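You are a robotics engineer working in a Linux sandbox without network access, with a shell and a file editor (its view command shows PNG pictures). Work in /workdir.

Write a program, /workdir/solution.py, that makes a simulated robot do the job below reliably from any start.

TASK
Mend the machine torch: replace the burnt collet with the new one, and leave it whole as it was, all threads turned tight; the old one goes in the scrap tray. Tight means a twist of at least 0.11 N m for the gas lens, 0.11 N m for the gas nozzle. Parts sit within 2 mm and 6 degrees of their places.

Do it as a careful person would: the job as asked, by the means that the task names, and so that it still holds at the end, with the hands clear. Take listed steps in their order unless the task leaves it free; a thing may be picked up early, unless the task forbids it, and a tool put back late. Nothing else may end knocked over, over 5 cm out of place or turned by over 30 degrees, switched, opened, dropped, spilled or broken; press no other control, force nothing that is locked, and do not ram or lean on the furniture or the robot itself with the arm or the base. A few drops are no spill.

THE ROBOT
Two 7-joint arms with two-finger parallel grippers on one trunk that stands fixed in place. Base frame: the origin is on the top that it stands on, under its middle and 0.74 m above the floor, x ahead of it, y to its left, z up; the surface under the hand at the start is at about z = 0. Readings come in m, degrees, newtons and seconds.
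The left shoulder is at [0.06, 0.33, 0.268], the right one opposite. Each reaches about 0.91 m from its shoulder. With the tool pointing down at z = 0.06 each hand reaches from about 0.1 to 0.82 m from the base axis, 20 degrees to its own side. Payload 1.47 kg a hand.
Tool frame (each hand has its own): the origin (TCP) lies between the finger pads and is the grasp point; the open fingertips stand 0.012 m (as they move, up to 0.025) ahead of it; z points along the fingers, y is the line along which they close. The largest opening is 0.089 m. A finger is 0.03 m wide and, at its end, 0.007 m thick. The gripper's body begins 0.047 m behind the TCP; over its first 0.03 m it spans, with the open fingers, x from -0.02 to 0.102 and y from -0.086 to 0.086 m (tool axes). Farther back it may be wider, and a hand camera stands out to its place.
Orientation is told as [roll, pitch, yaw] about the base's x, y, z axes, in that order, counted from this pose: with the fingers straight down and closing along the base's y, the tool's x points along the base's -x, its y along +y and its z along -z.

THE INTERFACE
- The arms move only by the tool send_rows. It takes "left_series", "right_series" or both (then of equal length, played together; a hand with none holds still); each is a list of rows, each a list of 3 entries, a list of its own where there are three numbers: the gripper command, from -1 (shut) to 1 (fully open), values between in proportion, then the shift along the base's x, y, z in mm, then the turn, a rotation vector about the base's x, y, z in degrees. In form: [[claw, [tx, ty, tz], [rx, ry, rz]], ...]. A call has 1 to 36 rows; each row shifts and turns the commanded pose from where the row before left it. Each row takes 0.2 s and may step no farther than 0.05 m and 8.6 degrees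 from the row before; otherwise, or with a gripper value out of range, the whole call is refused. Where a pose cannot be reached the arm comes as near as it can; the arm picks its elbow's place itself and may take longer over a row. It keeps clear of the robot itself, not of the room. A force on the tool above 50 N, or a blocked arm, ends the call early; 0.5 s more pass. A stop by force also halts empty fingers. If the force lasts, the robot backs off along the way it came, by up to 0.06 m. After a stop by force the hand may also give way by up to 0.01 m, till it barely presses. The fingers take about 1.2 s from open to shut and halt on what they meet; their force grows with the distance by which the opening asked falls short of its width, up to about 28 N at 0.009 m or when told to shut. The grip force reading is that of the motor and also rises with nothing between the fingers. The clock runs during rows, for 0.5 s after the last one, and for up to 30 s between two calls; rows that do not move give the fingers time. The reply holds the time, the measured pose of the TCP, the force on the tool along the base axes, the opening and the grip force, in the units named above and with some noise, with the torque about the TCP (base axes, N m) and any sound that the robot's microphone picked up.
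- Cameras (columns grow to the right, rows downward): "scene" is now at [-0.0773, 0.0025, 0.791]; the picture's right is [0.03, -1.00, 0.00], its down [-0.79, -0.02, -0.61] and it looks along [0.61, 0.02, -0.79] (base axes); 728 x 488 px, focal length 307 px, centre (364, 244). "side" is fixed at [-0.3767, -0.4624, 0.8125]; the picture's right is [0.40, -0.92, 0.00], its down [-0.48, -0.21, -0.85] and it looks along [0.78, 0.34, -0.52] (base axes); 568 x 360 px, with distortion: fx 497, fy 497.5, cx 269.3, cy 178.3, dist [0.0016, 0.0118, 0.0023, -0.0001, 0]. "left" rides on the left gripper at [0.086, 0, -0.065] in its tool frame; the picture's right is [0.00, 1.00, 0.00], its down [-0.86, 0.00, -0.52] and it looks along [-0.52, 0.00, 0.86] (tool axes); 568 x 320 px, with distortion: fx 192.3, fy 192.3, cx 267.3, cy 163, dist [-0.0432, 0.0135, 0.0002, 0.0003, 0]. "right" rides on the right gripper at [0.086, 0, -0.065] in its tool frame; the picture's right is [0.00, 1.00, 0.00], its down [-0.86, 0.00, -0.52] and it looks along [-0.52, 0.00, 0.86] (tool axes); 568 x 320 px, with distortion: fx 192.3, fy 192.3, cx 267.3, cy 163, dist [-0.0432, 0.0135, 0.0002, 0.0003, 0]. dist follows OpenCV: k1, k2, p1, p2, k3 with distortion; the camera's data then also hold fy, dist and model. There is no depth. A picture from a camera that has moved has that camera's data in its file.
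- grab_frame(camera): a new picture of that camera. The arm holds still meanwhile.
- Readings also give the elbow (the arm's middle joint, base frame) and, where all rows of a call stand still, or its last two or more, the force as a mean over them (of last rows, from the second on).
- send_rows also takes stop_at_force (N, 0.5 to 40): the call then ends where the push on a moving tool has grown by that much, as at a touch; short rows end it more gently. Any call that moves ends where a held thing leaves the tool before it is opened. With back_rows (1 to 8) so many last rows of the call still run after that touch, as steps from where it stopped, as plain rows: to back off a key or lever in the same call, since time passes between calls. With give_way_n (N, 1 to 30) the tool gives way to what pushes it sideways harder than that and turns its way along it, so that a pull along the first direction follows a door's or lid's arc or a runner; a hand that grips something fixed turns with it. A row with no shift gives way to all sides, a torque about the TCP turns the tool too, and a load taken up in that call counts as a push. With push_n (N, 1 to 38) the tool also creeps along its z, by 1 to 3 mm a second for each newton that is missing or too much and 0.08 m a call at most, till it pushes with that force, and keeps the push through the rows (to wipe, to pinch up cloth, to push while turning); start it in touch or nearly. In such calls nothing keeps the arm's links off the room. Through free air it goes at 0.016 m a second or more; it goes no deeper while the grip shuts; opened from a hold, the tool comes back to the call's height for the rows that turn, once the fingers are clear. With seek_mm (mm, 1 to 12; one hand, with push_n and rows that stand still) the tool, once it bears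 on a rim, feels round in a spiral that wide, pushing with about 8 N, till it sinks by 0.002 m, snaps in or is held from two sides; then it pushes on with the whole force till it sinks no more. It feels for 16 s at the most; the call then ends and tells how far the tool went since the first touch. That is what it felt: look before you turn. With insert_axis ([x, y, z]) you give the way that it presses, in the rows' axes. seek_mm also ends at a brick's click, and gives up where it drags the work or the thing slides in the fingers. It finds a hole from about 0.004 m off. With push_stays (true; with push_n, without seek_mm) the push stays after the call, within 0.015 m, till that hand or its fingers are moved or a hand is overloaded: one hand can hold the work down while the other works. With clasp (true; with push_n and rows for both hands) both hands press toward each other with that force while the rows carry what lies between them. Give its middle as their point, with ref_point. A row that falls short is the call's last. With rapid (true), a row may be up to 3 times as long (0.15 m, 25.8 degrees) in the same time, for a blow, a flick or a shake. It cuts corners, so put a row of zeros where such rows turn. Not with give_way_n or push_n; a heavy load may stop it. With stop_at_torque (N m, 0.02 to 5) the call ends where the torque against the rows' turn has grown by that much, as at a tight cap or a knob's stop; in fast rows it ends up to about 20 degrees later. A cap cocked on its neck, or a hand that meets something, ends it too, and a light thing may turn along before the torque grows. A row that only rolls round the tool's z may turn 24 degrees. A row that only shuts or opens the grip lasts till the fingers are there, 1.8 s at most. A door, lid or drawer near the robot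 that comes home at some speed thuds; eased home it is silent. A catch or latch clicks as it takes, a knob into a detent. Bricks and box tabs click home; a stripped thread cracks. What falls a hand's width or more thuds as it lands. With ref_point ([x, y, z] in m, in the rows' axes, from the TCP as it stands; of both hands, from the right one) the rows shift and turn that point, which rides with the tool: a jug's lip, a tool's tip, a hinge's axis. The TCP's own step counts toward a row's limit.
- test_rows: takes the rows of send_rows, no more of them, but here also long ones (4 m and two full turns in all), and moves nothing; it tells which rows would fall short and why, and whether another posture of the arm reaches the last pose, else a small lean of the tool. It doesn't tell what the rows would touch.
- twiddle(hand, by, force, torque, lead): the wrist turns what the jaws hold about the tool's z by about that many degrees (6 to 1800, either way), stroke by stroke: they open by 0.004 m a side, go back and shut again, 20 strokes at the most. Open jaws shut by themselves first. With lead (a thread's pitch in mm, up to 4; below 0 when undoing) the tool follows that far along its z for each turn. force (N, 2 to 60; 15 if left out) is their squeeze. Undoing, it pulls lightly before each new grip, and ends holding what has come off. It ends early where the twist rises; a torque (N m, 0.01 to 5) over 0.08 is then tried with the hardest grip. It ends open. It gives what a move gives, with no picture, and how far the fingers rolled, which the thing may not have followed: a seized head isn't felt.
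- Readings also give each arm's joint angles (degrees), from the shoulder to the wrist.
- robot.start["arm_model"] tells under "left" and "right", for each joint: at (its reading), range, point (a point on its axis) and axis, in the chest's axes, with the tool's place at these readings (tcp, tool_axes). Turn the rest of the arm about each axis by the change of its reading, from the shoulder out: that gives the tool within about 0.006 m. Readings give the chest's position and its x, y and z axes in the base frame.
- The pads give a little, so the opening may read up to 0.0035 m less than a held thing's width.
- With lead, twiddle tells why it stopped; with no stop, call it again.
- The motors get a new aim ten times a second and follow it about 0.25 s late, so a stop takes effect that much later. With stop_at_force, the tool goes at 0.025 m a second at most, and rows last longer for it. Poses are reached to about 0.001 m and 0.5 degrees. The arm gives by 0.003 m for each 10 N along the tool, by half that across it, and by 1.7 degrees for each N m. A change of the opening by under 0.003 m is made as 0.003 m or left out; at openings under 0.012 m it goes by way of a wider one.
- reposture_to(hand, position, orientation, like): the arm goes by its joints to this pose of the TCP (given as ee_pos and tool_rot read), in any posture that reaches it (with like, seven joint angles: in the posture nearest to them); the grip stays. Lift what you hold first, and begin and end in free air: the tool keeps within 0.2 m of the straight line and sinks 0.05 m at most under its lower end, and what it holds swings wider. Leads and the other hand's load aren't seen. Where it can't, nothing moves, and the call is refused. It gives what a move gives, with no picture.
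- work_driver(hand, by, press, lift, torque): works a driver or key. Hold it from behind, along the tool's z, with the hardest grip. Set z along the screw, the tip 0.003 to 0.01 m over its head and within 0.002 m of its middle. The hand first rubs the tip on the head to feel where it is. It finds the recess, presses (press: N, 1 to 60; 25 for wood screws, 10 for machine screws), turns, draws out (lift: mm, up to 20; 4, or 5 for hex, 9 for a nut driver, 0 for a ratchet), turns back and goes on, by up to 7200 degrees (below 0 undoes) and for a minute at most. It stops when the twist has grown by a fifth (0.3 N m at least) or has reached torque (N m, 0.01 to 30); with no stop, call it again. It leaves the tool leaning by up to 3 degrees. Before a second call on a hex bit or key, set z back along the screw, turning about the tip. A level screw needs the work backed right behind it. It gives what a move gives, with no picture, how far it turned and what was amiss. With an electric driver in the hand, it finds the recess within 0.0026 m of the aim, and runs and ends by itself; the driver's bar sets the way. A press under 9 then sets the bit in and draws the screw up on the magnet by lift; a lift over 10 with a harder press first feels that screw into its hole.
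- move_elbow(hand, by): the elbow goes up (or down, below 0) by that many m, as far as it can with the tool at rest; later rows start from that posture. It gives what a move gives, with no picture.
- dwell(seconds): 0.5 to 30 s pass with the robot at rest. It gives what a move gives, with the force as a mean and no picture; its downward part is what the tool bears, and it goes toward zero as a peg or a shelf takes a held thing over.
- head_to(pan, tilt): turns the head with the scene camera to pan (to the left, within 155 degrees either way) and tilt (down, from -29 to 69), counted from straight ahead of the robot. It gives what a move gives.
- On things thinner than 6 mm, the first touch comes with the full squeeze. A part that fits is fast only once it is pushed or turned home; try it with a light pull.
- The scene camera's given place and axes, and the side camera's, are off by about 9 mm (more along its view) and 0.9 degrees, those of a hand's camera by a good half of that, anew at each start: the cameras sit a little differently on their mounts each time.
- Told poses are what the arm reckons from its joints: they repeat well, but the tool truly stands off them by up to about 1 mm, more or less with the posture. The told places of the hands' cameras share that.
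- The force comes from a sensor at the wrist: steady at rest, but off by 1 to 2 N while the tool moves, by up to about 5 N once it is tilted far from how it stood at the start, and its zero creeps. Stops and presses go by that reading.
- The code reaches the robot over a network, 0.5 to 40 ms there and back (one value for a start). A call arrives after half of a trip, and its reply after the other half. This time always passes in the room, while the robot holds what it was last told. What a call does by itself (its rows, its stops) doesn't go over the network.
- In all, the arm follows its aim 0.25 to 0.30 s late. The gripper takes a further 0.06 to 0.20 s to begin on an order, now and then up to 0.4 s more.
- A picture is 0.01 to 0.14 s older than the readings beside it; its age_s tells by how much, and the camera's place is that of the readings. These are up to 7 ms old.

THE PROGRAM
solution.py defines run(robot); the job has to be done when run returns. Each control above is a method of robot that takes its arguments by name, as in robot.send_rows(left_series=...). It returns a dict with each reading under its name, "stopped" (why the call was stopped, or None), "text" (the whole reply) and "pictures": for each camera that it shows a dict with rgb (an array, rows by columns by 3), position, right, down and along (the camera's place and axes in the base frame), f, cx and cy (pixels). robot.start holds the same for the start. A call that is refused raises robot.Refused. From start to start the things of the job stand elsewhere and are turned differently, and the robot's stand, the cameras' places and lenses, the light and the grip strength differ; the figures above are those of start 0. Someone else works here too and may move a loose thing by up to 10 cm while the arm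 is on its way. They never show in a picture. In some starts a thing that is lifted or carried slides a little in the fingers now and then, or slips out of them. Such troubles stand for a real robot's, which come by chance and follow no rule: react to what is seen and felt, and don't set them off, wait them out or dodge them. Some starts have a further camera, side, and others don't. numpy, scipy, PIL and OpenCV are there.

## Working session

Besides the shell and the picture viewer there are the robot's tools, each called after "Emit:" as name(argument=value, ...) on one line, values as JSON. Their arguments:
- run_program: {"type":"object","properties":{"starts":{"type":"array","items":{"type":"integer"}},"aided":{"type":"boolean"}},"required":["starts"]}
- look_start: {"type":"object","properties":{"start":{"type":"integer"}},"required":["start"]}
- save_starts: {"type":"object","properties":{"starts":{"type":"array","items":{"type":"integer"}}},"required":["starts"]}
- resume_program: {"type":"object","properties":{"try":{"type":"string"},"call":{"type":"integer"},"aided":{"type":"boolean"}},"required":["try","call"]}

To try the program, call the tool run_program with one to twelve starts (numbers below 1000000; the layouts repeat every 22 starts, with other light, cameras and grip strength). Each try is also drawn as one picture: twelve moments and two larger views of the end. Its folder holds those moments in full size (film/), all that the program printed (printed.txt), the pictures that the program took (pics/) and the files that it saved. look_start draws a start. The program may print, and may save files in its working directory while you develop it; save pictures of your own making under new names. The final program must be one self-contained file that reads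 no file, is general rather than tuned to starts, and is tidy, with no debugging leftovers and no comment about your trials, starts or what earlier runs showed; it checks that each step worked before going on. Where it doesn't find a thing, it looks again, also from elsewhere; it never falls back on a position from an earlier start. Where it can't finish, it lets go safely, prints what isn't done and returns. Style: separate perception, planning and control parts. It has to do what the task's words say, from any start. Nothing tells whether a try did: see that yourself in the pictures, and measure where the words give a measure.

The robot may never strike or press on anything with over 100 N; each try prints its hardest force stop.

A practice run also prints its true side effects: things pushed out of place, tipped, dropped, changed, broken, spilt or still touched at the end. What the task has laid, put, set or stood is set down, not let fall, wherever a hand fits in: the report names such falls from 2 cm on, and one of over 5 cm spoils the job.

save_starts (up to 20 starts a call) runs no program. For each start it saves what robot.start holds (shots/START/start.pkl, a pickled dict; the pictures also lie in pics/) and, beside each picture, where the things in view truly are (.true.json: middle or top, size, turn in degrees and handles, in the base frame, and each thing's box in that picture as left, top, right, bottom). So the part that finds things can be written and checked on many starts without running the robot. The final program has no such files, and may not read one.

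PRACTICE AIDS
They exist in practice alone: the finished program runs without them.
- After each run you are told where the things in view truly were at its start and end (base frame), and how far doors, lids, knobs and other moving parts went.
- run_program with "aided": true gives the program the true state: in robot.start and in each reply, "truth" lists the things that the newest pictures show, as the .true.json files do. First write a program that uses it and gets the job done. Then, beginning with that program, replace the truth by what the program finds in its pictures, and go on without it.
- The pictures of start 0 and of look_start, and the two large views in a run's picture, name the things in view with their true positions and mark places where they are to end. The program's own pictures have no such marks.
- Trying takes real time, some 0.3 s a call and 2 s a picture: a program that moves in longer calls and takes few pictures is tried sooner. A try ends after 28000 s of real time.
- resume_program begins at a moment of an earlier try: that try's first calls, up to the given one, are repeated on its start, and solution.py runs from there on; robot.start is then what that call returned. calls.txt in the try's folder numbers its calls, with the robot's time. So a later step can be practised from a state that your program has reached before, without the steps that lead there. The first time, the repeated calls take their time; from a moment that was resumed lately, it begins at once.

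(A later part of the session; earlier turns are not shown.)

```bash
cd /workdir; cat > /tmp/tab.py <<'E'
import json,glob,pickle,os
import numpy as np
for s in range(40):
    if not os.path.exists(f'shots/{s}'): continue
    th={}
    for f in glob.glob(f'shots/{s}/pics/*.true.json'):
        for t in json.load(open(f))['things']:
            th[t['name']]=t
    st=pickle.load(open(f'shots/{s}/start.pkl','rb'))
    n=th['gas nozzle']; c=np.array(n['centre'][:2]); y=np.radians(n['yaw'])
    R=np.array([[np.cos(y),np.sin(y)],[-np.sin(y),np.cos(y)]])
    def rel(k):
        if k not in th: return None
        t=th[k]; return tuple(int(round(v)) for v in R@(np.array(t['centre'][:2])-c)*1000)+(round((t['yaw']-n['yaw']+180)%360-180),)
    print(s,len(st['pictures']),n['centre'],n['yaw'],'col',rel('new collet'),'tray',rel('scrap tray'),'hold',rel('spares holder'),'blk',rel('slotted block'),'leaf',rel('leaflet'),'f',st['pictures']['scene']['f'],st['pictures']['right']['f'], set(th)-{'gas nozzle','new collet','scrap tray','spares holder','slotted block','leaflet','scrap','gas lens','insulator ring','wire guide'})
E
python3 /tmp/tab.py
```

```text
0 4 [0.6, -0.075, 0.118] 0.0 col (-171, -80, -41) tray (-210, 125, 0) hold (-190, 5, 0) blk (-200, -150, 9) leaf (-2, 299, 1) f 306.7 192.3 set()
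1 4 [0.65, -0.075, 0.118] 0.0 col (-96, 83, -46) tray (-210, 125, 0) hold (-190, 5, 0) blk (-200, -150, 9) leaf (87, 280, 6) f 367.4 192.3 set()
2 4 [0.225, -0.1, 0.118] -90.0 col (-104, -60, -41) tray (-210, 125, 0) hold (-190, 5, 0) blk (-200, -150, 9) leaf (-1, 317, 6) f 305.7 192.3 set()
3 4 [0.65, -0.025, 0.118] 0.0 col (-42, 115, -17) tray (-210, 125, 0) hold (-190, 5, 0) blk (-200, -150, 9) leaf None f 314.2 192.3 set()
4 4 [0.65, -0.075, 0.118] 0.0 col (-36, 111, -58) tray (-210, 125, 0) hold (-190, 5, 0) blk (-200, -150, 9) leaf None f 351.4 192.3 set()
5 4 [0.225, -0.1, 0.118] -90.0 col (-80, -121, -40) tray (-210, 125, 0) hold (-190, 5, 0) blk (-200, -150, 9) leaf (136, 313, -3) f 361.8 192.3 set()
6 4 [0.65, -0.025, 0.118] 0.0 col (-47, 154, 155) tray (-173, 93, -178) hold (-190, 5, 0) blk (-200, -150, 9) leaf None f 285.2 192.3 set()
7 4 [0.6, -0.075, 0.118] 0.0 col (-276, -70, -155) tray (-210, 125, 0) hold (-190, 5, 0) blk (-200, -150, 9) leaf None f 352.3 192.3 set()
8 4 [0.65, -0.025, 0.118] 0.0 col (-120, -60, -106) tray (-210, 125, 0) hold (-190, 5, 0) blk (-200, -150, 9) leaf None f 291.2 192.3 set()
9 4 [0.407, -0.371, 0.118] -45.0 col (-85, 69, 77) tray (-211, 124, 0) hold (-190, 5, 0) blk (-200, -151, 9) leaf (126, 266, -8) f 287.8 192.3 set()
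10 4 [0.65, -0.075, 0.118] 0.0 col (-46, -73, 6) tray (-210, 125, 0) hold (-190, 5, 0) blk (-200, -150, 9) leaf None f 273.4 192.3 set()
11 4 [0.6, -0.025, 0.118] 0.0 col (68, 83, -57) tray (-210, 125, 0) hold (-190, 5, 0) blk (-200, -150, 9) leaf (25, 335, 7) f 360.4 192.3 set()
12 4 [0.6, -0.075, 0.118] 0.0 col (-70, 72, -17) tray (-210, 125, 0) hold (-190, 5, 0) blk (-200, -150, 9) leaf None f 310.0 192.3 set()
13 4 [0.6, -0.025, 0.118] 0.0 col (-13, -104, -166) tray (-210, 125, 0) hold (-190, 5, 0) blk (-200, -150, 9) leaf None f 277.8 192.3 set()
14 4 [0.225, -0.1, 0.118] -90.0 col (81, 102, 170) tray (-210, 125, 0) hold (-190, 5, 0) blk None leaf (-67, 328, 9) f 318.6 192.3 {'pointed tungsten electrode'}
15 4 [0.6, 0.075, 0.118] 180.0 col (-78, 81, -88) tray None hold None blk None leaf None f 303.3 192.3 set()
16 4 [0.65, -0.025, 0.118] 0.0 col (130, 148, 26) tray (-191, 98, 171) hold (-190, 5, 0) blk (-200, -150, 9) leaf None f 310.7 192.3 set()
17 4 [0.513, 0.265, 0.118] 45.0 col (-198, -96, 79) tray (-203, 101, -12) hold (-190, 5, 0) blk (-201, -150, 9) leaf (165, 235, -10) f 303.4 192.3 set()
18 4 [0.6, -0.025, 0.118] 0.0 col (-58, -137, 90) tray (-210, 125, 0) hold (-190, 5, 0) blk (-200, -150, 9) leaf None f 349.5 192.3 set()
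19 4 [0.225, -0.1, 0.118] -90.0 col (-299, 126, -63) tray (-210, 125, 0) hold (-190, 5, 0) blk (-200, -150, 9) leaf (-55, 313, -6) f 367.1 192.3 set()
20 4 [0.65, -0.025, 0.118] 0.0 col (-86, 50, -105) tray (-210, 125, 0) hold (-190, 5, 0) blk (-200, -150, 9) leaf None f 282.2 192.3 set()
21 4 [0.6, -0.025, 0.118] 0.0 col (-128, -97, -47) tray (-210, 125, 0) hold (-190, 5, 0) blk (-200, -150, 9) leaf (25, 307, -7) f 305.9 192.3 set()
22 4 [0.6, -0.075, 0.118] 0.0 col (-171, -80, -41) tray (-210, 125, 0) hold (-190, 5, 0) blk (-200, -150, 9) leaf (-2, 299, 1) f 364.1 192.3 set()
23 4 [0.65, -0.075, 0.118] 0.0 col (-96, 83, -46) tray (-210, 125, 0) hold (-190, 5, 0) blk (-200, -150, 9) leaf None f 328.7 192.3 set()
24 4 [0.225, -0.1, 0.118] -90.0 col (-104, -60, -41) tray (-210, 125, 0) hold (-190, 5, 0) blk None leaf (-1, 317, 6) f 329.7 192.3 set()
25 4 [0.65, -0.025, 0.118] 0.0 col (-42, 115, -17) tray (-210, 125, 0) hold (-190, 5, 0) blk (-200, -150, 9) leaf None f 353.6 192.3 set()
26 4 [0.65, -0.075, 0.118] 0.0 col (-36, 111, -58) tray (-210, 125, 0) hold (-190, 5, 0) blk (-200, -150, 9) leaf None f 314.5 192.3 set()
27 4 [0.225, -0.1, 0.118] -90.0 col (-80, -121, -40) tray (-210, 125, 0) hold (-190, 5, 0) blk None leaf (136, 313, -3) f 291.3 192.3 set()
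28 4 [0.65, -0.025, 0.118] 0.0 col (-47, 154, 155) tray (-173, 93, -178) hold (-190, 5, 0) blk (-200, -150, 9) leaf None f 276.7 192.3 set()
29 4 [0.6, -0.075, 0.118] 0.0 col (-276, -70, -155) tray (-210, 125, 0) hold (-190, 5, 0) blk (-200, -150, 9) leaf None f 371.2 192.3 set()
30 4 [0.65, -0.025, 0.118] 0.0 col (-120, -60, -106) tray (-210, 125, 0) hold (-190, 5, 0) blk (-200, -150, 9) leaf None f 368.1 192.3 set()
31 4 [0.407, -0.371, 0.118] -45.0 col (-85, 69, 77) tray (-211, 124, 0) hold (-190, 5, 0) blk (-200, -151, 9) leaf (126, 266, -8) f 336.2 192.3 set()
32 4 [0.65, -0.075, 0.118] 0.0 col (-46, -73, 6) tray (-210, 125, 0) hold (-190, 5, 0) blk (-200, -150, 9) leaf None f 312.6 192.3 set()
33 4 [0.6, -0.025, 0.118] 0.0 col (68, 83, -57) tray (-210, 125, 0) hold (-190, 5, 0) blk (-200, -150, 9) leaf (25, 335, 7) f 282.0 192.3 set()
34 4 [0.6, -0.075, 0.118] 0.0 col (-70, 72, -17) tray (-210, 125, 0) hold (-190, 5, 0) blk (-200, -150, 9) leaf None f 292.4 192.3 set()
35 4 [0.6, -0.025, 0.118] 0.0 col (-13, -104, -166) tray (-210, 125, 0) hold (-190, 5, 0) blk (-200, -150, 9) leaf (100, 218, -2) f 365.6 192.3 set()
36 4 [0.225, -0.1, 0.118] -90.0 col (81, 102, 170) tray (-210, 125, 0) hold (-190, 5, 0) blk None leaf (-67, 328, 9) f 356.7 192.3 set()
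37 4 [0.6, 0.075, 0.118] 180.0 col (-78, 81, -88) tray None hold None blk None leaf (-78, 318, 6) f 313.6 192.3 set()
38 4 [0.65, -0.025, 0.118] 0.0 col (130, 148, 26) tray (-191, 98, 171) hold (-190, 5, 0) blk (-200, -150, 9) leaf (43, 308, 9) f 341.7 192.3 set()
39 4 [0.513, 0.265, 0.118] 45.0 col (-198, -96, 79) tray (-203, 101, -12) hold (-190, 5, 0) blk (-201, -150, 9) leaf (165, 235, -10) f 289.9 192.3 set()
```

```bash
mkdir -p /workdir/dev; cd /workdir; cat > dev/lib.py <<'E'
import numpy as np, pickle
from scipy.spatial.transform import Rotation as Rot
R0=np.diag([-1.,1,-1])
def rpy2R(r): return Rot.from_euler('xyz',r,degrees=True).as_matrix()@R0
def R2rpy(R): return Rot.from_matrix(R@R0.T).as_euler('xyz',degrees=True)
CAM_P=np.array([0.086,0,-0.065])
class Arm:
    def __init__(s,robot,hand):
        s.r=robot; s.h=hand; s.last=robot.start; s.claw=s.last[hand+'_width']/0.089*2-1; s.claw=min(1,s.claw)
    @property
    def p(s): return np.array(s.last[s.h+'_ee_pos'])
    @property
    def R(s): return rpy2R(s.last[s.h+'_tool_rot'])
    def show(s,tag=''):
        l=s.last;h=s.h
        print(tag,'t',l['clock'],'p',l[h+'_ee_pos'],'r',l[h+'_tool_rot'],'F',l[h+'_force'],'T',l[h+'_wrist_torque'],'w',l[h+'_width'],'g',l[h+'_gripper_force'],'stop',l['stopped'])
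    def rows(s,rows,**k):
        s.last=s.r.send_rows(**{s.h+'_series':rows},**k); return s.last
    def go(s,p=None,R=None,step=0.035,astep=8.0,settle=1,**k):
        p=s.p if p is None else np.array(p,float); R=s.R if R is None else R
        d=p-s.p; rv=Rot.from_matrix(R@s.R.T).as_rotvec(degrees=True)
        n=max(1,int(np.ceil(max(np.linalg.norm(d)/step,np.linalg.norm(rv)/astep))))
        rows=[[s.claw,list(d/n*1000),list(rv/n)]]*n+[[s.claw,[0,0,0],[0,0,0]]]*settle
        while rows:
            s.rows(rows[:36],**k); rows=rows[36:]
            if s.last['stopped']: break
        return s.last
    def grip(s,w,n=1):
        s.claw=float(np.clip(w/0.089*2-1,-1,1)); return s.rows([[s.claw,[0,0,0],[0,0,0]]]*n)
    def pic(s,name=None,cam=None):
        r=s.r.grab_frame(camera=cam or s.h); p=r['pictures'][cam or s.h]
        if name: pickle.dump(r,open(name+'.pkl','wb'))
        return p
def Rz(a): return Rot.from_euler('z',a,degrees=True).as_matrix()
def Ry(a): return Rot.from_euler('y',a,degrees=True).as_matrix()
def Rx(a): return Rot.from_euler('x',a,degrees=True).as_matrix()
def look_pose(target,dist,yaw,pitch):
    R=Rz(yaw)@Ry(pitch)@R0
    al=R@np.array([-0.516,0,0.857])
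    cam=np.array(target)-al*dist
    return cam-R@CAM_P,R
E
cat > dev/e1.py <<'E'
def run(robot):
    a=Arm(robot,'right'); b=Arm(robot,'left')
    b.go([0.3,0.35,0.38]); b.show()
    print(b.last['text']); print(b.last.keys(), b.last['pictures'].keys())
    a.last=b.last
    a.go([0.36,-0.1,0.38]); a.show(); a.pic()
    for tgt,d in [((0.53,-0.1,0.14),0.27),((0.57,0.0,0.2),0.18),((0.56,-0.1,0.2),0.18),((0.57,-0.2,0.2),0.18),((0.52,-0.2,0.11),0.19),((0.50,-0.1,0.11),0.19),((0.49,0.0,0.11),0.19)]:
        p,R=look_pose(tgt,d,6,-15)
        a.go(p,R); a.show(); a.pic()
    a.go([0.3,-0.1,0.33],R0)
    a.pic(cam='scene')
E
cat dev/lib.py dev/e1.py > solution.py
```

```text
(no output)
```

Emit:
run_program(starts=[2], aided=true)

```text
start 2: the program ran to its end; ended at 17 s after 19 calls; force stops 0; side effects: none; picture: runs/003_start2/film.png
truly, at the start (base frame, m): insulator ring middle [0.225, -0.1, 0.088], turned -90.0 degrees; new collet middle [0.165, 0.004, 0.016], turned -131.0 degrees; wire guide middle [0.225, -0.134, 0.12], turned -90.0 degrees; gas nozzle middle [0.225, -0.1, 0.118], turned -90.0 degrees; scrap top [0.35, 0.11, 0.004], turned -90.0 degrees; leaflet middle [0.542, -0.099, 0.133], turned -84.0 degrees; scrap tray middle [0.35, 0.11, 0.013], turned -90.0 degrees; spares holder middle [0.23, 0.09, 0.015], turned -90.0 degrees; slotted block middle [0.075, 0.1, 0.014], turned -81.0 degrees
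truly, at the end (base frame, m): insulator ring middle [0.225, -0.1, 0.088], turned -90.0 degrees; new collet middle [0.165, 0.004, 0.016], turned -131.0 degrees; wire guide middle [0.225, -0.134, 0.12], turned -90.0 degrees; gas lens middle [0.225, -0.1, 0.112], turned -90.0 degrees; gas nozzle middle [0.225, -0.1, 0.118], turned -90.0 degrees; scrap top [0.35, 0.11, 0.004], turned -90.0 degrees; leaflet middle [0.542, -0.099, 0.133], turned -84.0 degrees; spares holder middle [0.23, 0.09, 0.015], turned -90.0 degrees; scrap tray middle [0.35, 0.11, 0.013], turned -90.0 degrees; slotted block middle [0.075, 0.1, 0.014], turned -81.0 degrees
 t 2.8 p [0.2995, 0.3501, 0.3802] r [-0.1, -0.1, 0.0] F [-0.1, 0.1, 0.2] T [-0.01, -0.03, 0.0] w 0.0888 g 0.1 stop None
clock: 2.8
left_ee_pos: [0.2995, 0.3501, 0.3802]
left_tool_rot: [-0.1, -0.1, 0.0]
left_force: [-0.1, 0.1, 0.2]
left_wrist_torque: [-0.01, -0.03, 0.0]
left_width: 0.0888
left_gripper_force: 0.1
left_joint angles: [32.7, -49.4, -19.8, 127.8, -15.1, 99.5, -163.1]
left_elbow: [-0.0911, 0.448, 0.496]
right_ee_pos: [0.4131, -0.2845, 0.3397]
right_tool_rot: [0.0, 0.0, -0.1]
right_force: [0.0, -0.1, -0.1]
right_wrist_torque: [0.01, 0.0, 0.0]
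right_width: 0.0888
right_gripper_force: 0.1
right_joint angles: [86.4, -49.9, -49.9, 118.8, -36.1, 97.0, -136.1]
right_elbow: [0.0869, -0.5339, 0.4829]
left joints allow a turn about the tool's z of: [90.0, -360.0]
chest position: [0.0001, 0.0002, 0.268]
chest axes: [[1.0, 0.0, 0.0], [0.0, 1.0, 0.0], [0.0, 0.0, 1.0]]
head pan, tilt: [7.4, 64.3]
dict_keys(['stopped', 'text', 'clock', 'left_ee_pos', 'left_tool_rot', 'left_force', 'left_wrist_torque', 'left_width', 'left_gripper_force', 'left_joint angles', 'left_elbow', 'right_ee_pos', 'right_tool_rot', 'right_force', 'right_wrist_torque', 'right_width', 'right_gripper_force', 'right_joint angles', 'right_elbow', "left joints allow a turn about the tool's z of", 'chest position', 'chest axes', 'head pan, tilt', 'truth', 'pictures']) dict_keys([])
 t 4.8 p [0.3598, -0.1001, 0.3802] r [0.0, 0.0, -0.1] F [0.1, -0.1, -0.1] T [0.02, 0.02, 0.0] w 0.0888 g 0.1 stop None
 t 6.4 p [0.4354, -0.1101, 0.2871] r [-0.2, -14.8, 5.9] F [1.3, -0.7, -0.4] T [0.1, 0.17, 0.03] w 0.0888 g 0.0 stop None
 t 8.2 p [0.5413, -0.0033, 0.2842] r [0.1, -15.1, 6.2] F [1.0, -0.7, -0.4] T [0.11, 0.13, 0.03] w 0.0888 g 0.1 stop None
 t 9.6 p [0.5297, -0.1028, 0.2844] r [0.1, -15.0, 5.8] F [0.7, -0.7, -0.3] T [0.1, 0.11, 0.02] w 0.0888 g 0.0 stop None
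 t 11.0 p [0.5404, -0.2032, 0.2846] r [0.1, -15.1, 5.9] F [1.2, -0.7, -0.3] T [0.1, 0.16, 0.03] w 0.0888 g 0.1 stop None
 t 12.4 p [0.483, -0.2037, 0.2016] r [0.0, -15.1, 6.3] F [1.1, -0.7, -0.5] T [0.11, 0.14, 0.03] w 0.0888 g 0.0 stop None
 t 13.8 p [0.464, -0.1036, 0.2011] r [0.0, -15.0, 5.9] F [1.0, -0.7, -0.4] T [0.1, 0.13, 0.03] w 0.0888 g 0.0 stop None
 t 15.2 p [0.4534, -0.0043, 0.2015] r [-0.2, -14.9, 6.0] F [1.1, -0.8, -0.4] T [0.12, 0.14, 0.04] w 0.0888 g 0.1 stop None
```

```bash
cd /workdir; ls runs runs/003_start2 runs/003_start2/*/; cat runs/003_start2/calls.txt | cut -c1-200; python3 -c "
from PIL import Image
import glob
fs=sorted(glob.glob('runs/003_start2/pics/*right.png'))[-7:]
print(fs)
for k,g in enumerate([fs[:2],fs[2:4],fs[4:7]]):
    W=Image.new('RGB',(1704,960*len(g)))
    for j,f in enumerate(g): W.paste(Image.open(f).rotate(180).resize((1704,960),Image.BICUBIC),(0,960*j))
    W.save(f'/tmp/l{k}.png')
"
```

```text
runs:
003_start2

runs/003_start2:
calls.txt
film
film.png
pics
printed.txt
solution.py

runs/003_start2/film/:
00_0s.png
01_0s.png
02_6s.png
03_6s.png
04_12s.png
05_12s.png
06_17s.png
07_17s.png
08_17s.png
09_17s.png
10_17s.png
11_17s.png

runs/003_start2/pics/:
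000_left.json
000_left.png
000_right.json
000_right.png
000_scene.json
000_scene.png
000_side.json
000_side.png
003_right.json
003_right.png
006_right.json
006_right.png
008_right.json
008_right.png
010_right.json
010_right.png
012_right.json
012_right.png
015_right.json
015_right.png
017_right.json
017_right.png
019_right.json
019_right.png
022_scene.json
022_scene.png
1 2.8 s send_rows
2 4.8 s send_rows
3 4.8 s grab_frame
4 6.4 s send_rows
5 6.4 s grab_frame
6 8.2 s send_rows
7 8.2 s grab_frame
8 9.6 s send_rows
9 9.6 s grab_frame
10 11.0 s send_rows
11 11.0 s grab_frame
12 12.4 s send_rows
13 12.4 s grab_frame
14 13.8 s send_rows
15 13.8 s grab_frame
16 15.2 s send_rows
17 15.2 s grab_frame
18 17.4 s send_rows
19 17.4 s grab_frame
['runs/003_start2/pics/006_right.png', 'runs/003_start2/pics/008_right.png', 'runs/003_start2/pics/010_right.png', 'runs/003_start2/pics/012_right.png', 'runs/003_start2/pics/015_right.png', 'runs/003_start2/pics/017_right.png', 'runs/003_start2/pics/019_right.png']
```

View /tmp/l0.png

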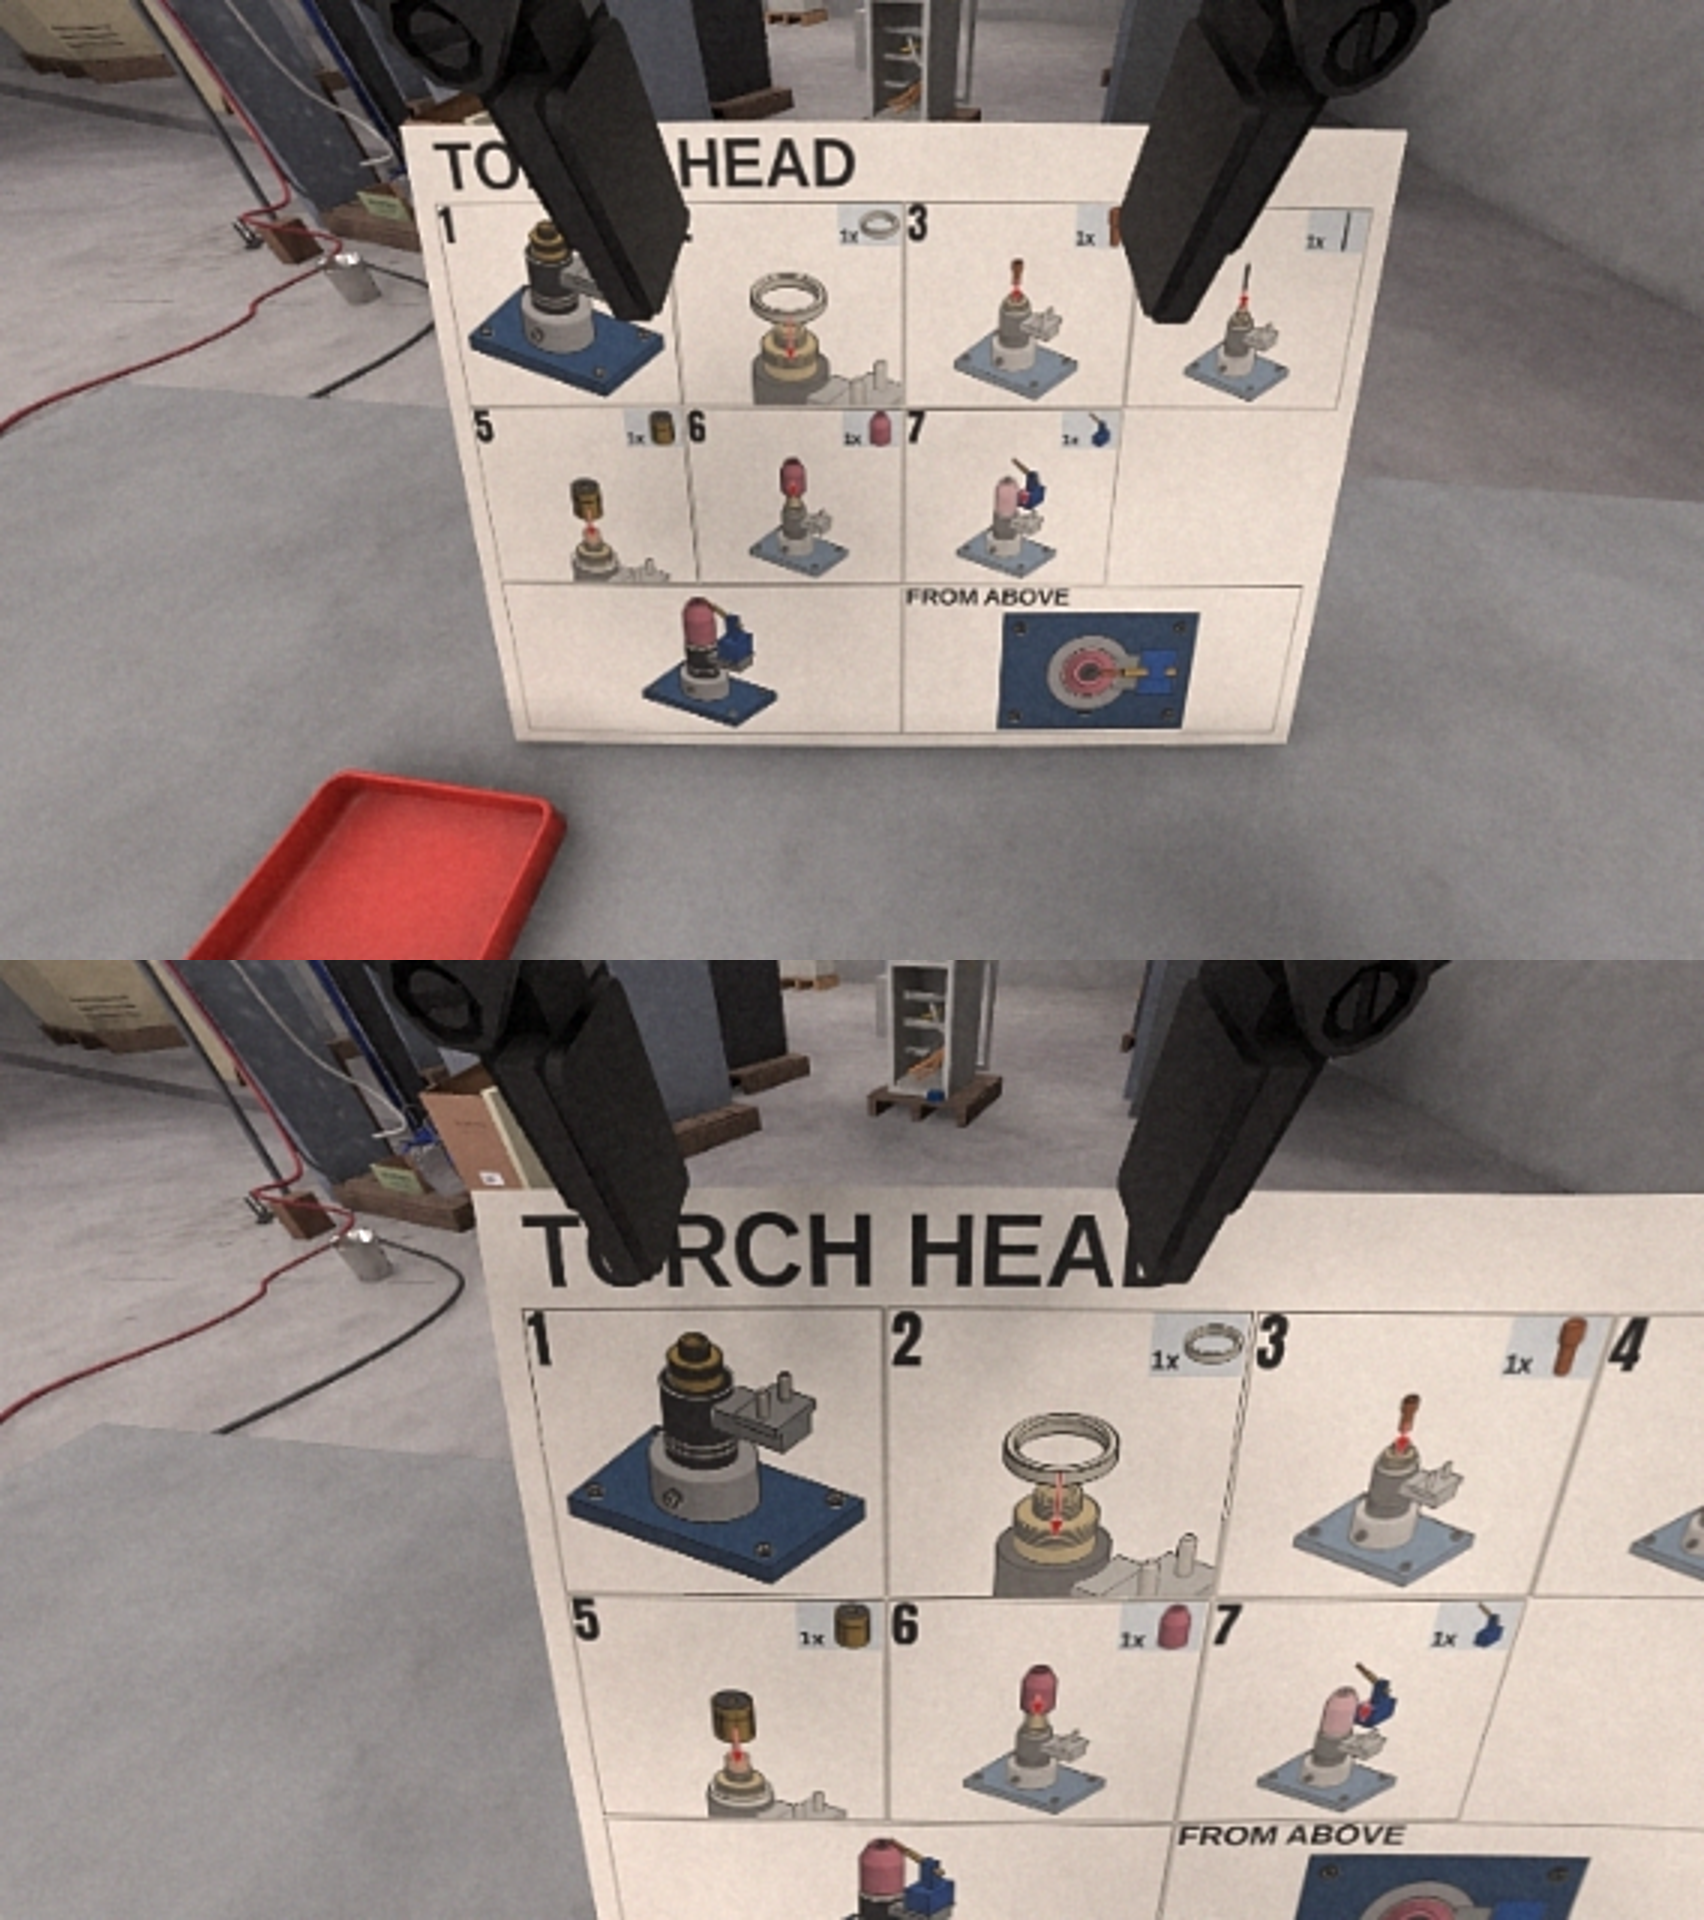

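```bash
cd /workdir; python3 -c "
from PIL import Image
d='runs/003_start2/pics/'
W=Image.new('RGB',(1600,1100))
a=Image.open(d+'012_right.png').rotate(180); b=Image.open(d+'017_right.png').rotate(180); c=Image.open(d+'015_right.png').rotate(180);e=Image.open(d+'010_right.png').rotate(180)
for j,i in enumerate([a,b,c,e]): W.paste(i.crop((160,80,420,260)).resize((800,550),Image.BICUBIC),((j%2)*800,(j//2)*550))
W.save('/tmp/l1.png')
"
```

```text
(no output)
```

View /tmp/l1.png

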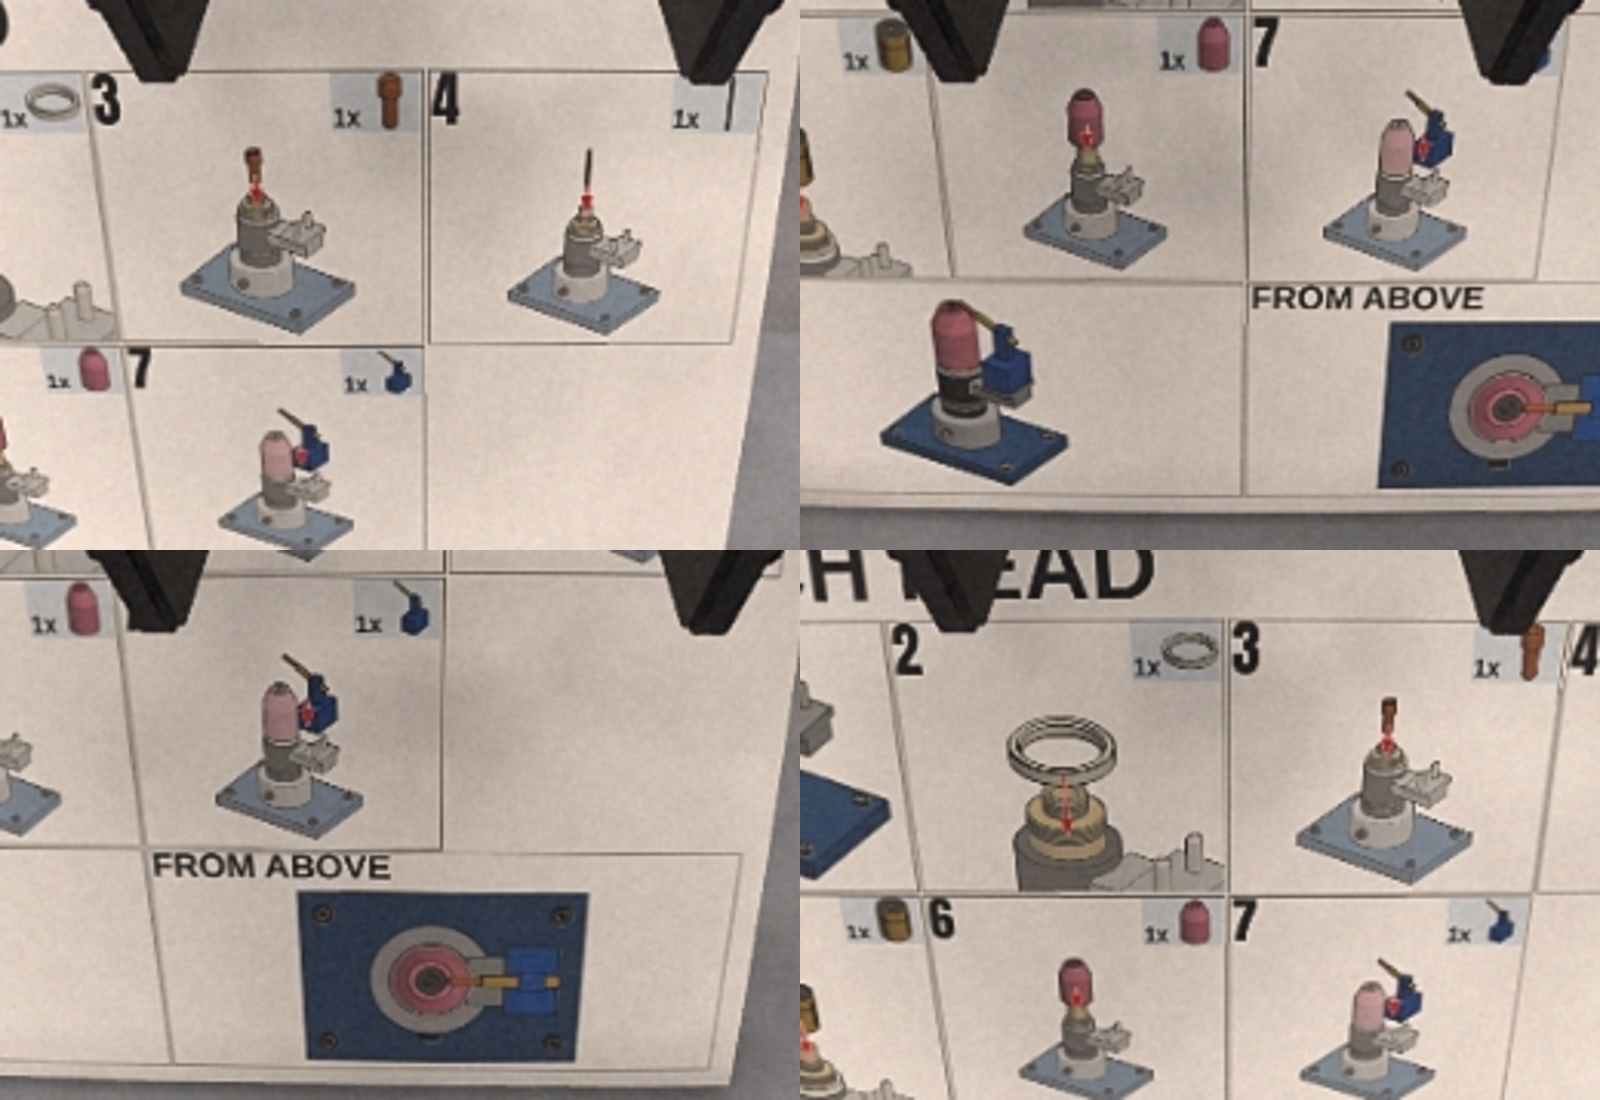

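View /workdir/runs/003_start2/film.png

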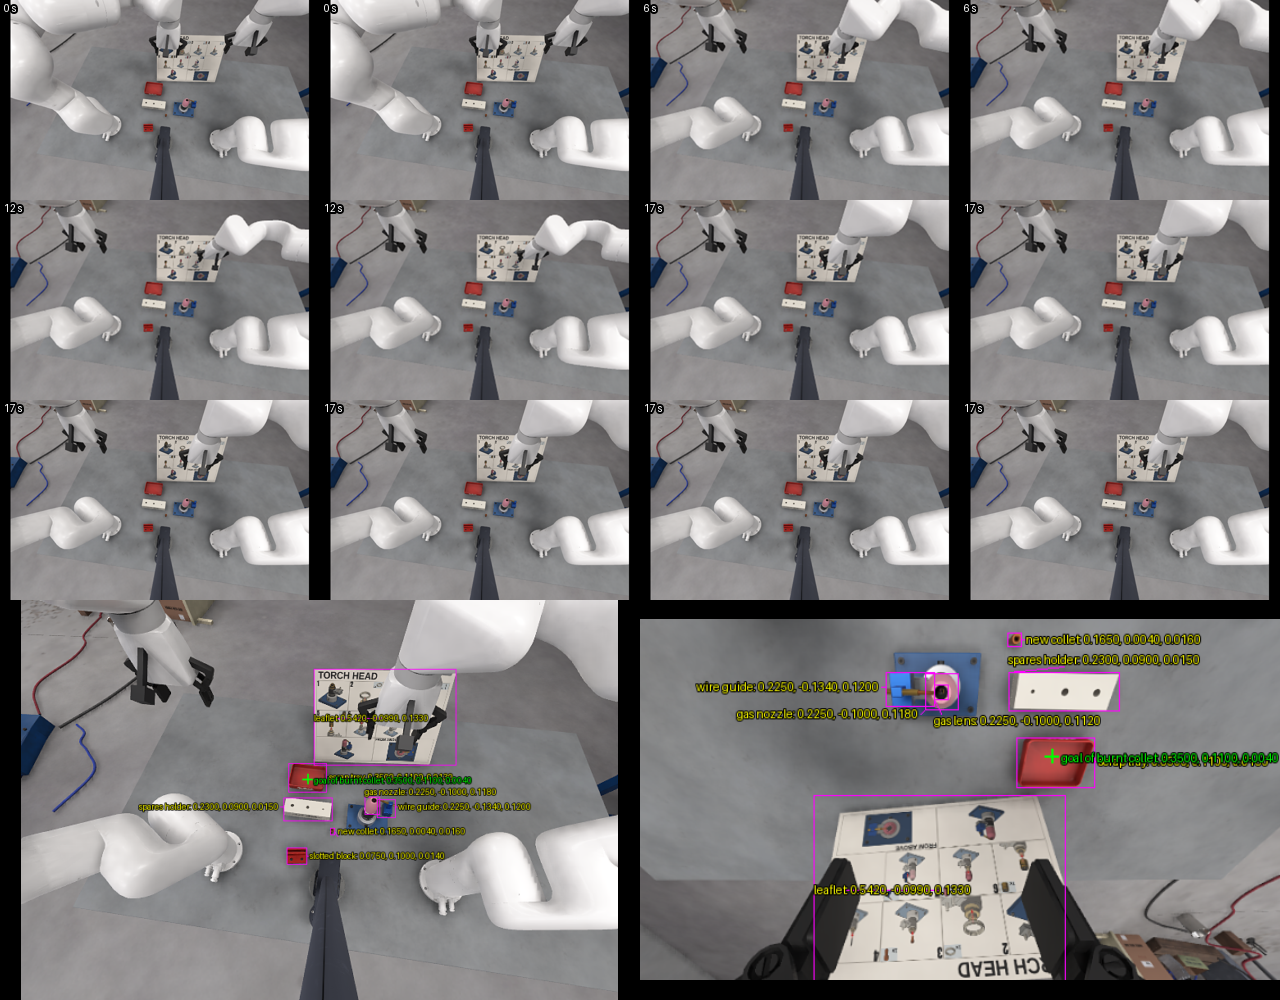

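```bash
cd /workdir; cat > dev/e2.py <<'E'
def run(robot):
    a=Arm(robot,'right'); b=Arm(robot,'left')
    b.go([0.3,0.4,0.38]); a.last=b.last
    a.go([0.55,-0.15,0.3]); a.show(); a.pic('a0')
    def v(name,tgt,d,yaw,pitch):
        p,R=look_pose(tgt,d,yaw,pitch)
        a.go(p,R,settle=2); a.show(name); a.pic(name)
    v('a1',(0.61,-0.075,0.12),0.17,0,0)
    v('a2',(0.62,-0.075,0.14),0.15,0,31)
    a.go([0.58,-0.15,0.25],R0)
    v('a3',(0.62,-0.075,0.11),0.17,90,0)
    v('a4',(0.62,-0.075,0.10),0.16,90,-35)
    a.go([0.55,-0.2,0.28],Rz(90)@R0)
    v('a5',(0.41,-0.07,0.03),0.16,90,0)
    v('a6',(0.41,-0.07,0.03),0.15,90,31)
    v('a7',(0.41,-0.2,0.02),0.17,90,0)
    v('a8',(0.41,-0.2,0.02),0.17,0,0)
    v('a9',(0.429,-0.155,0.02),0.14,0,-10)
    print([ (t) for t in a.r.grab_frame(camera='right')['truth']])
E
cat dev/lib.py dev/e2.py > solution.py
cat > dev/mont.py <<'E'
import sys,pickle,numpy as np
from PIL import Image,ImageDraw
def load(f):
    if f.endswith('.pkl'):
        r=pickle.load(open(f,'rb')); p=r['pictures'] if 'pictures' in r else {'x':r}
        return Image.fromarray(np.asarray(list(p.values())[0]['rgb']).astype('uint8'))
    return Image.open(f).convert('RGB')
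import argparse
ap=argparse.ArgumentParser(); ap.add_argument('f',nargs='+'); ap.add_argument('-c',default=None); ap.add_argument('-s',type=float,default=2); ap.add_argument('-n',type=int,default=2); ap.add_argument('-o',default='/tmp/m.png'); ap.add_argument('-r',type=int,default=1)
A=ap.parse_args()
ims=[]
for f in A.f:
    i=load(f)
    if A.c: i=i.crop(tuple(map(int,A.c.split(','))))
    if A.r: i=i.rotate(180)
    i=i.resize((int(i.width*A.s),int(i.height*A.s)),Image.BICUBIC)
    ImageDraw.Draw(i).text((3,3),f.split('/')[-1],fill=(255,255,0)); ims.append(i)
w=max(i.width for i in ims);h=max(i.height for i in ims)
W=Image.new('RGB',(w*A.n,h*((len(ims)+A.n-1)//A.n)))
for k,i in enumerate(ims): W.paste(i,((k%A.n)*w,(k//A.n)*h))
W.save(A.o)
E
```

```text
(no output)
```

Emit:
run_program(starts=[0], aided=true)

```text
start 0: the program ran to its end; ended at 22 s after 24 calls; force stops 0; side effects: none; picture: runs/004_start0/film.png
truly, at the start (base frame, m): insulator ring middle [0.6, -0.075, 0.088], turned 0.0 degrees; new collet middle [0.429, -0.155, 0.016], turned -41.0 degrees; wire guide middle [0.634, -0.075, 0.12], turned 0.0 degrees; gas nozzle middle [0.6, -0.075, 0.118], turned 0.0 degrees; scrap top [0.39, 0.05, 0.004], turned 0.0 degrees; slotted block middle [0.4, -0.225, 0.014], turned 9.0 degrees; scrap tray middle [0.39, 0.05, 0.013], turned 0.0 degrees; leaflet middle [0.598, 0.224, 0.133], turned 1.0 degrees; spares holder middle [0.41, -0.07, 0.015], turned 0.0 degrees
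truly, at the end (base frame, m): insulator ring middle [0.6, -0.075, 0.088], turned 0.0 degrees; new collet middle [0.429, -0.155, 0.016], turned -41.0 degrees; wire guide middle [0.634, -0.075, 0.12], turned 0.0 degrees; gas nozzle middle [0.6, -0.075, 0.118], turned 0.0 degrees; scrap top [0.39, 0.05, 0.004], turned 0.0 degrees; slotted block middle [0.4, -0.225, 0.014], turned 9.0 degrees; spares holder middle [0.41, -0.07, 0.015], turned 0.0 degrees; scrap tray middle [0.39, 0.05, 0.013], turned 0.0 degrees; leaflet middle [0.598, 0.224, 0.133], turned 1.0 degrees
 t 4.8 p [0.5503, -0.1493, 0.3] r [-0.2, 0.2, 0.1] F [0.2, 0.1, -0.2] T [-0.02, 0.03, 0.0] w 0.0887 g 0.0 stop None
a1 t 6.6 p [0.6082, -0.0757, 0.2005] r [0.2, 0.0, -0.1] F [0.1, -0.2, -0.2] T [0.02, 0.02, 0.0] w 0.0887 g 0.0 stop None
a2 t 8.0 p [0.6353, -0.0752, 0.195] r [0.0, 16.1, 0.0] F [0.0, -0.1, 0.0] T [0.02, 0.02, 0.0] w 0.0887 g 0.0 stop None
a3 t 12.7 p [0.6039, -0.1041, 0.2139] r [0.1, 0.1, 54.7] F [0.3, -0.1, -0.1] T [0.02, 0.05, 0.0] w 0.0887 g 0.0 stop None
a4 t 14.3 p [0.6043, -0.1055, 0.213] r [0.4, -0.9, 55.6] F [-0.1, -0.3, 0.1] T [0.05, -0.01, 0.0] w 0.0887 g 0.0 stop None
a5 t 16.1 p [0.5757, -0.1014, 0.1952] r [0.3, -1.0, 60.1] F [0.1, 0.0, -0.1] T [-0.01, 0.03, 0.0] w 0.0887 g 0.1 stop None
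a6 t 17.1 p [0.5439, -0.0891, 0.1718] r [-1.0, 5.3, 65.6] F [0.3, 0.0, -0.3] T [-0.01, 0.05, -0.01] w 0.0887 g 0.1 stop None
a7 t 17.9 p [0.5399, -0.0923, 0.1697] r [-1.0, 5.3, 66.0] F [0.2, -0.1, 0.1] T [0.01, 0.04, -0.01] w 0.0887 g 0.1 stop None
a8 t 20.7 p [0.4085, -0.1998, 0.1006] r [0.4, 0.1, -0.1] F [-0.1, 0.2, -0.2] T [-0.02, 0.0, 0.0] w 0.0887 g 0.1 stop None
a9 t 22.1 p [0.4333, -0.1557, 0.0765] r [0.0, -10.2, 0.4] F [0.2, -0.2, 0.0] T [0.03, 0.04, 0.01] w 0.0887 g 0.1 stop None
[{'name': 'insulator ring', 'centre': [0.6, -0.075, 0.088], 'size': [0.036, 0.036, 0.006], 'yaw': 0.0, 'tilt': 0, 'foot_top_z': [0.085, 0.091]}, {'name': 'new collet', 'centre': [0.429, -0.155, 0.016], 'size': [0.013, 0.013, 0.031], 'yaw': -41.0, 'tilt': 0, 'foot_top_z': [0.0, 0.031]}, {'name': 'wire guide', 'centre': [0.634, -0.075, 0.12], 'size': [0.053, 0.036, 0.07], 'yaw': 0.0, 'tilt': 0, 'foot_top_z': [0.085, 0.155]}, {'name': 'gas nozzle', 'centre': [0.6, -0.075, 0.118], 'size': [0.036, 0.036, 0.054], 'yaw': 0.0, 'tilt': 0, 'foot_top_z': [0.091, 0.145]}, {'name': 'scrap', 'top': [0.39, 0.05, 0.004], 'size': [0.114, 0.084], 'yaw': 0.0}, {'name': 'slotted block', 'centre': [0.4, -0.225, 0.014], 'size': [0.056, 0.041, 0.028], 'yaw': 9.0, 'tilt': 0, 'foot_top_z': [0.0, 0.028]}, {'name': 'spares holder', 'centre': [0.41, -0.07, 0.015], 'size': [0.15, 0.05, 0.03], 'yaw': 0.0, 'tilt': 0, 'foot_top_z': [0.0, 0.03]}, {'name': 'scrap tray', 'centre': [0.39, 0.05, 0.013], 'size': [0.12, 0.09, 0.025], 'yaw': 0.0, 'tilt': 0, 'foot_top_z': [0.0, 0.025]}, {'name': 'leaflet', 'centre': [0.598, 0.224, 0.133], 'size': [0.42, 0.193, 0.265], 'yaw': 1.0, 'tilt': 0, 'foot_top_z': [0.0, 0.265]}]
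```

```bash
cd /workdir; ls runs/004_start0; cd runs/004_start0; python3 ../../dev/mont.py a1.pkl a2.pkl a3.pkl a6.pkl a8.pkl a9.pkl -c 150,50,410,250 -s 3 -n 2
```

```text
a0.pkl
a1.pkl
a2.pkl
a3.pkl
a4.pkl
a5.pkl
a6.pkl
a7.pkl
a8.pkl
a9.pkl
calls.txt
film
film.png
pics
printed.txt
solution.py
```

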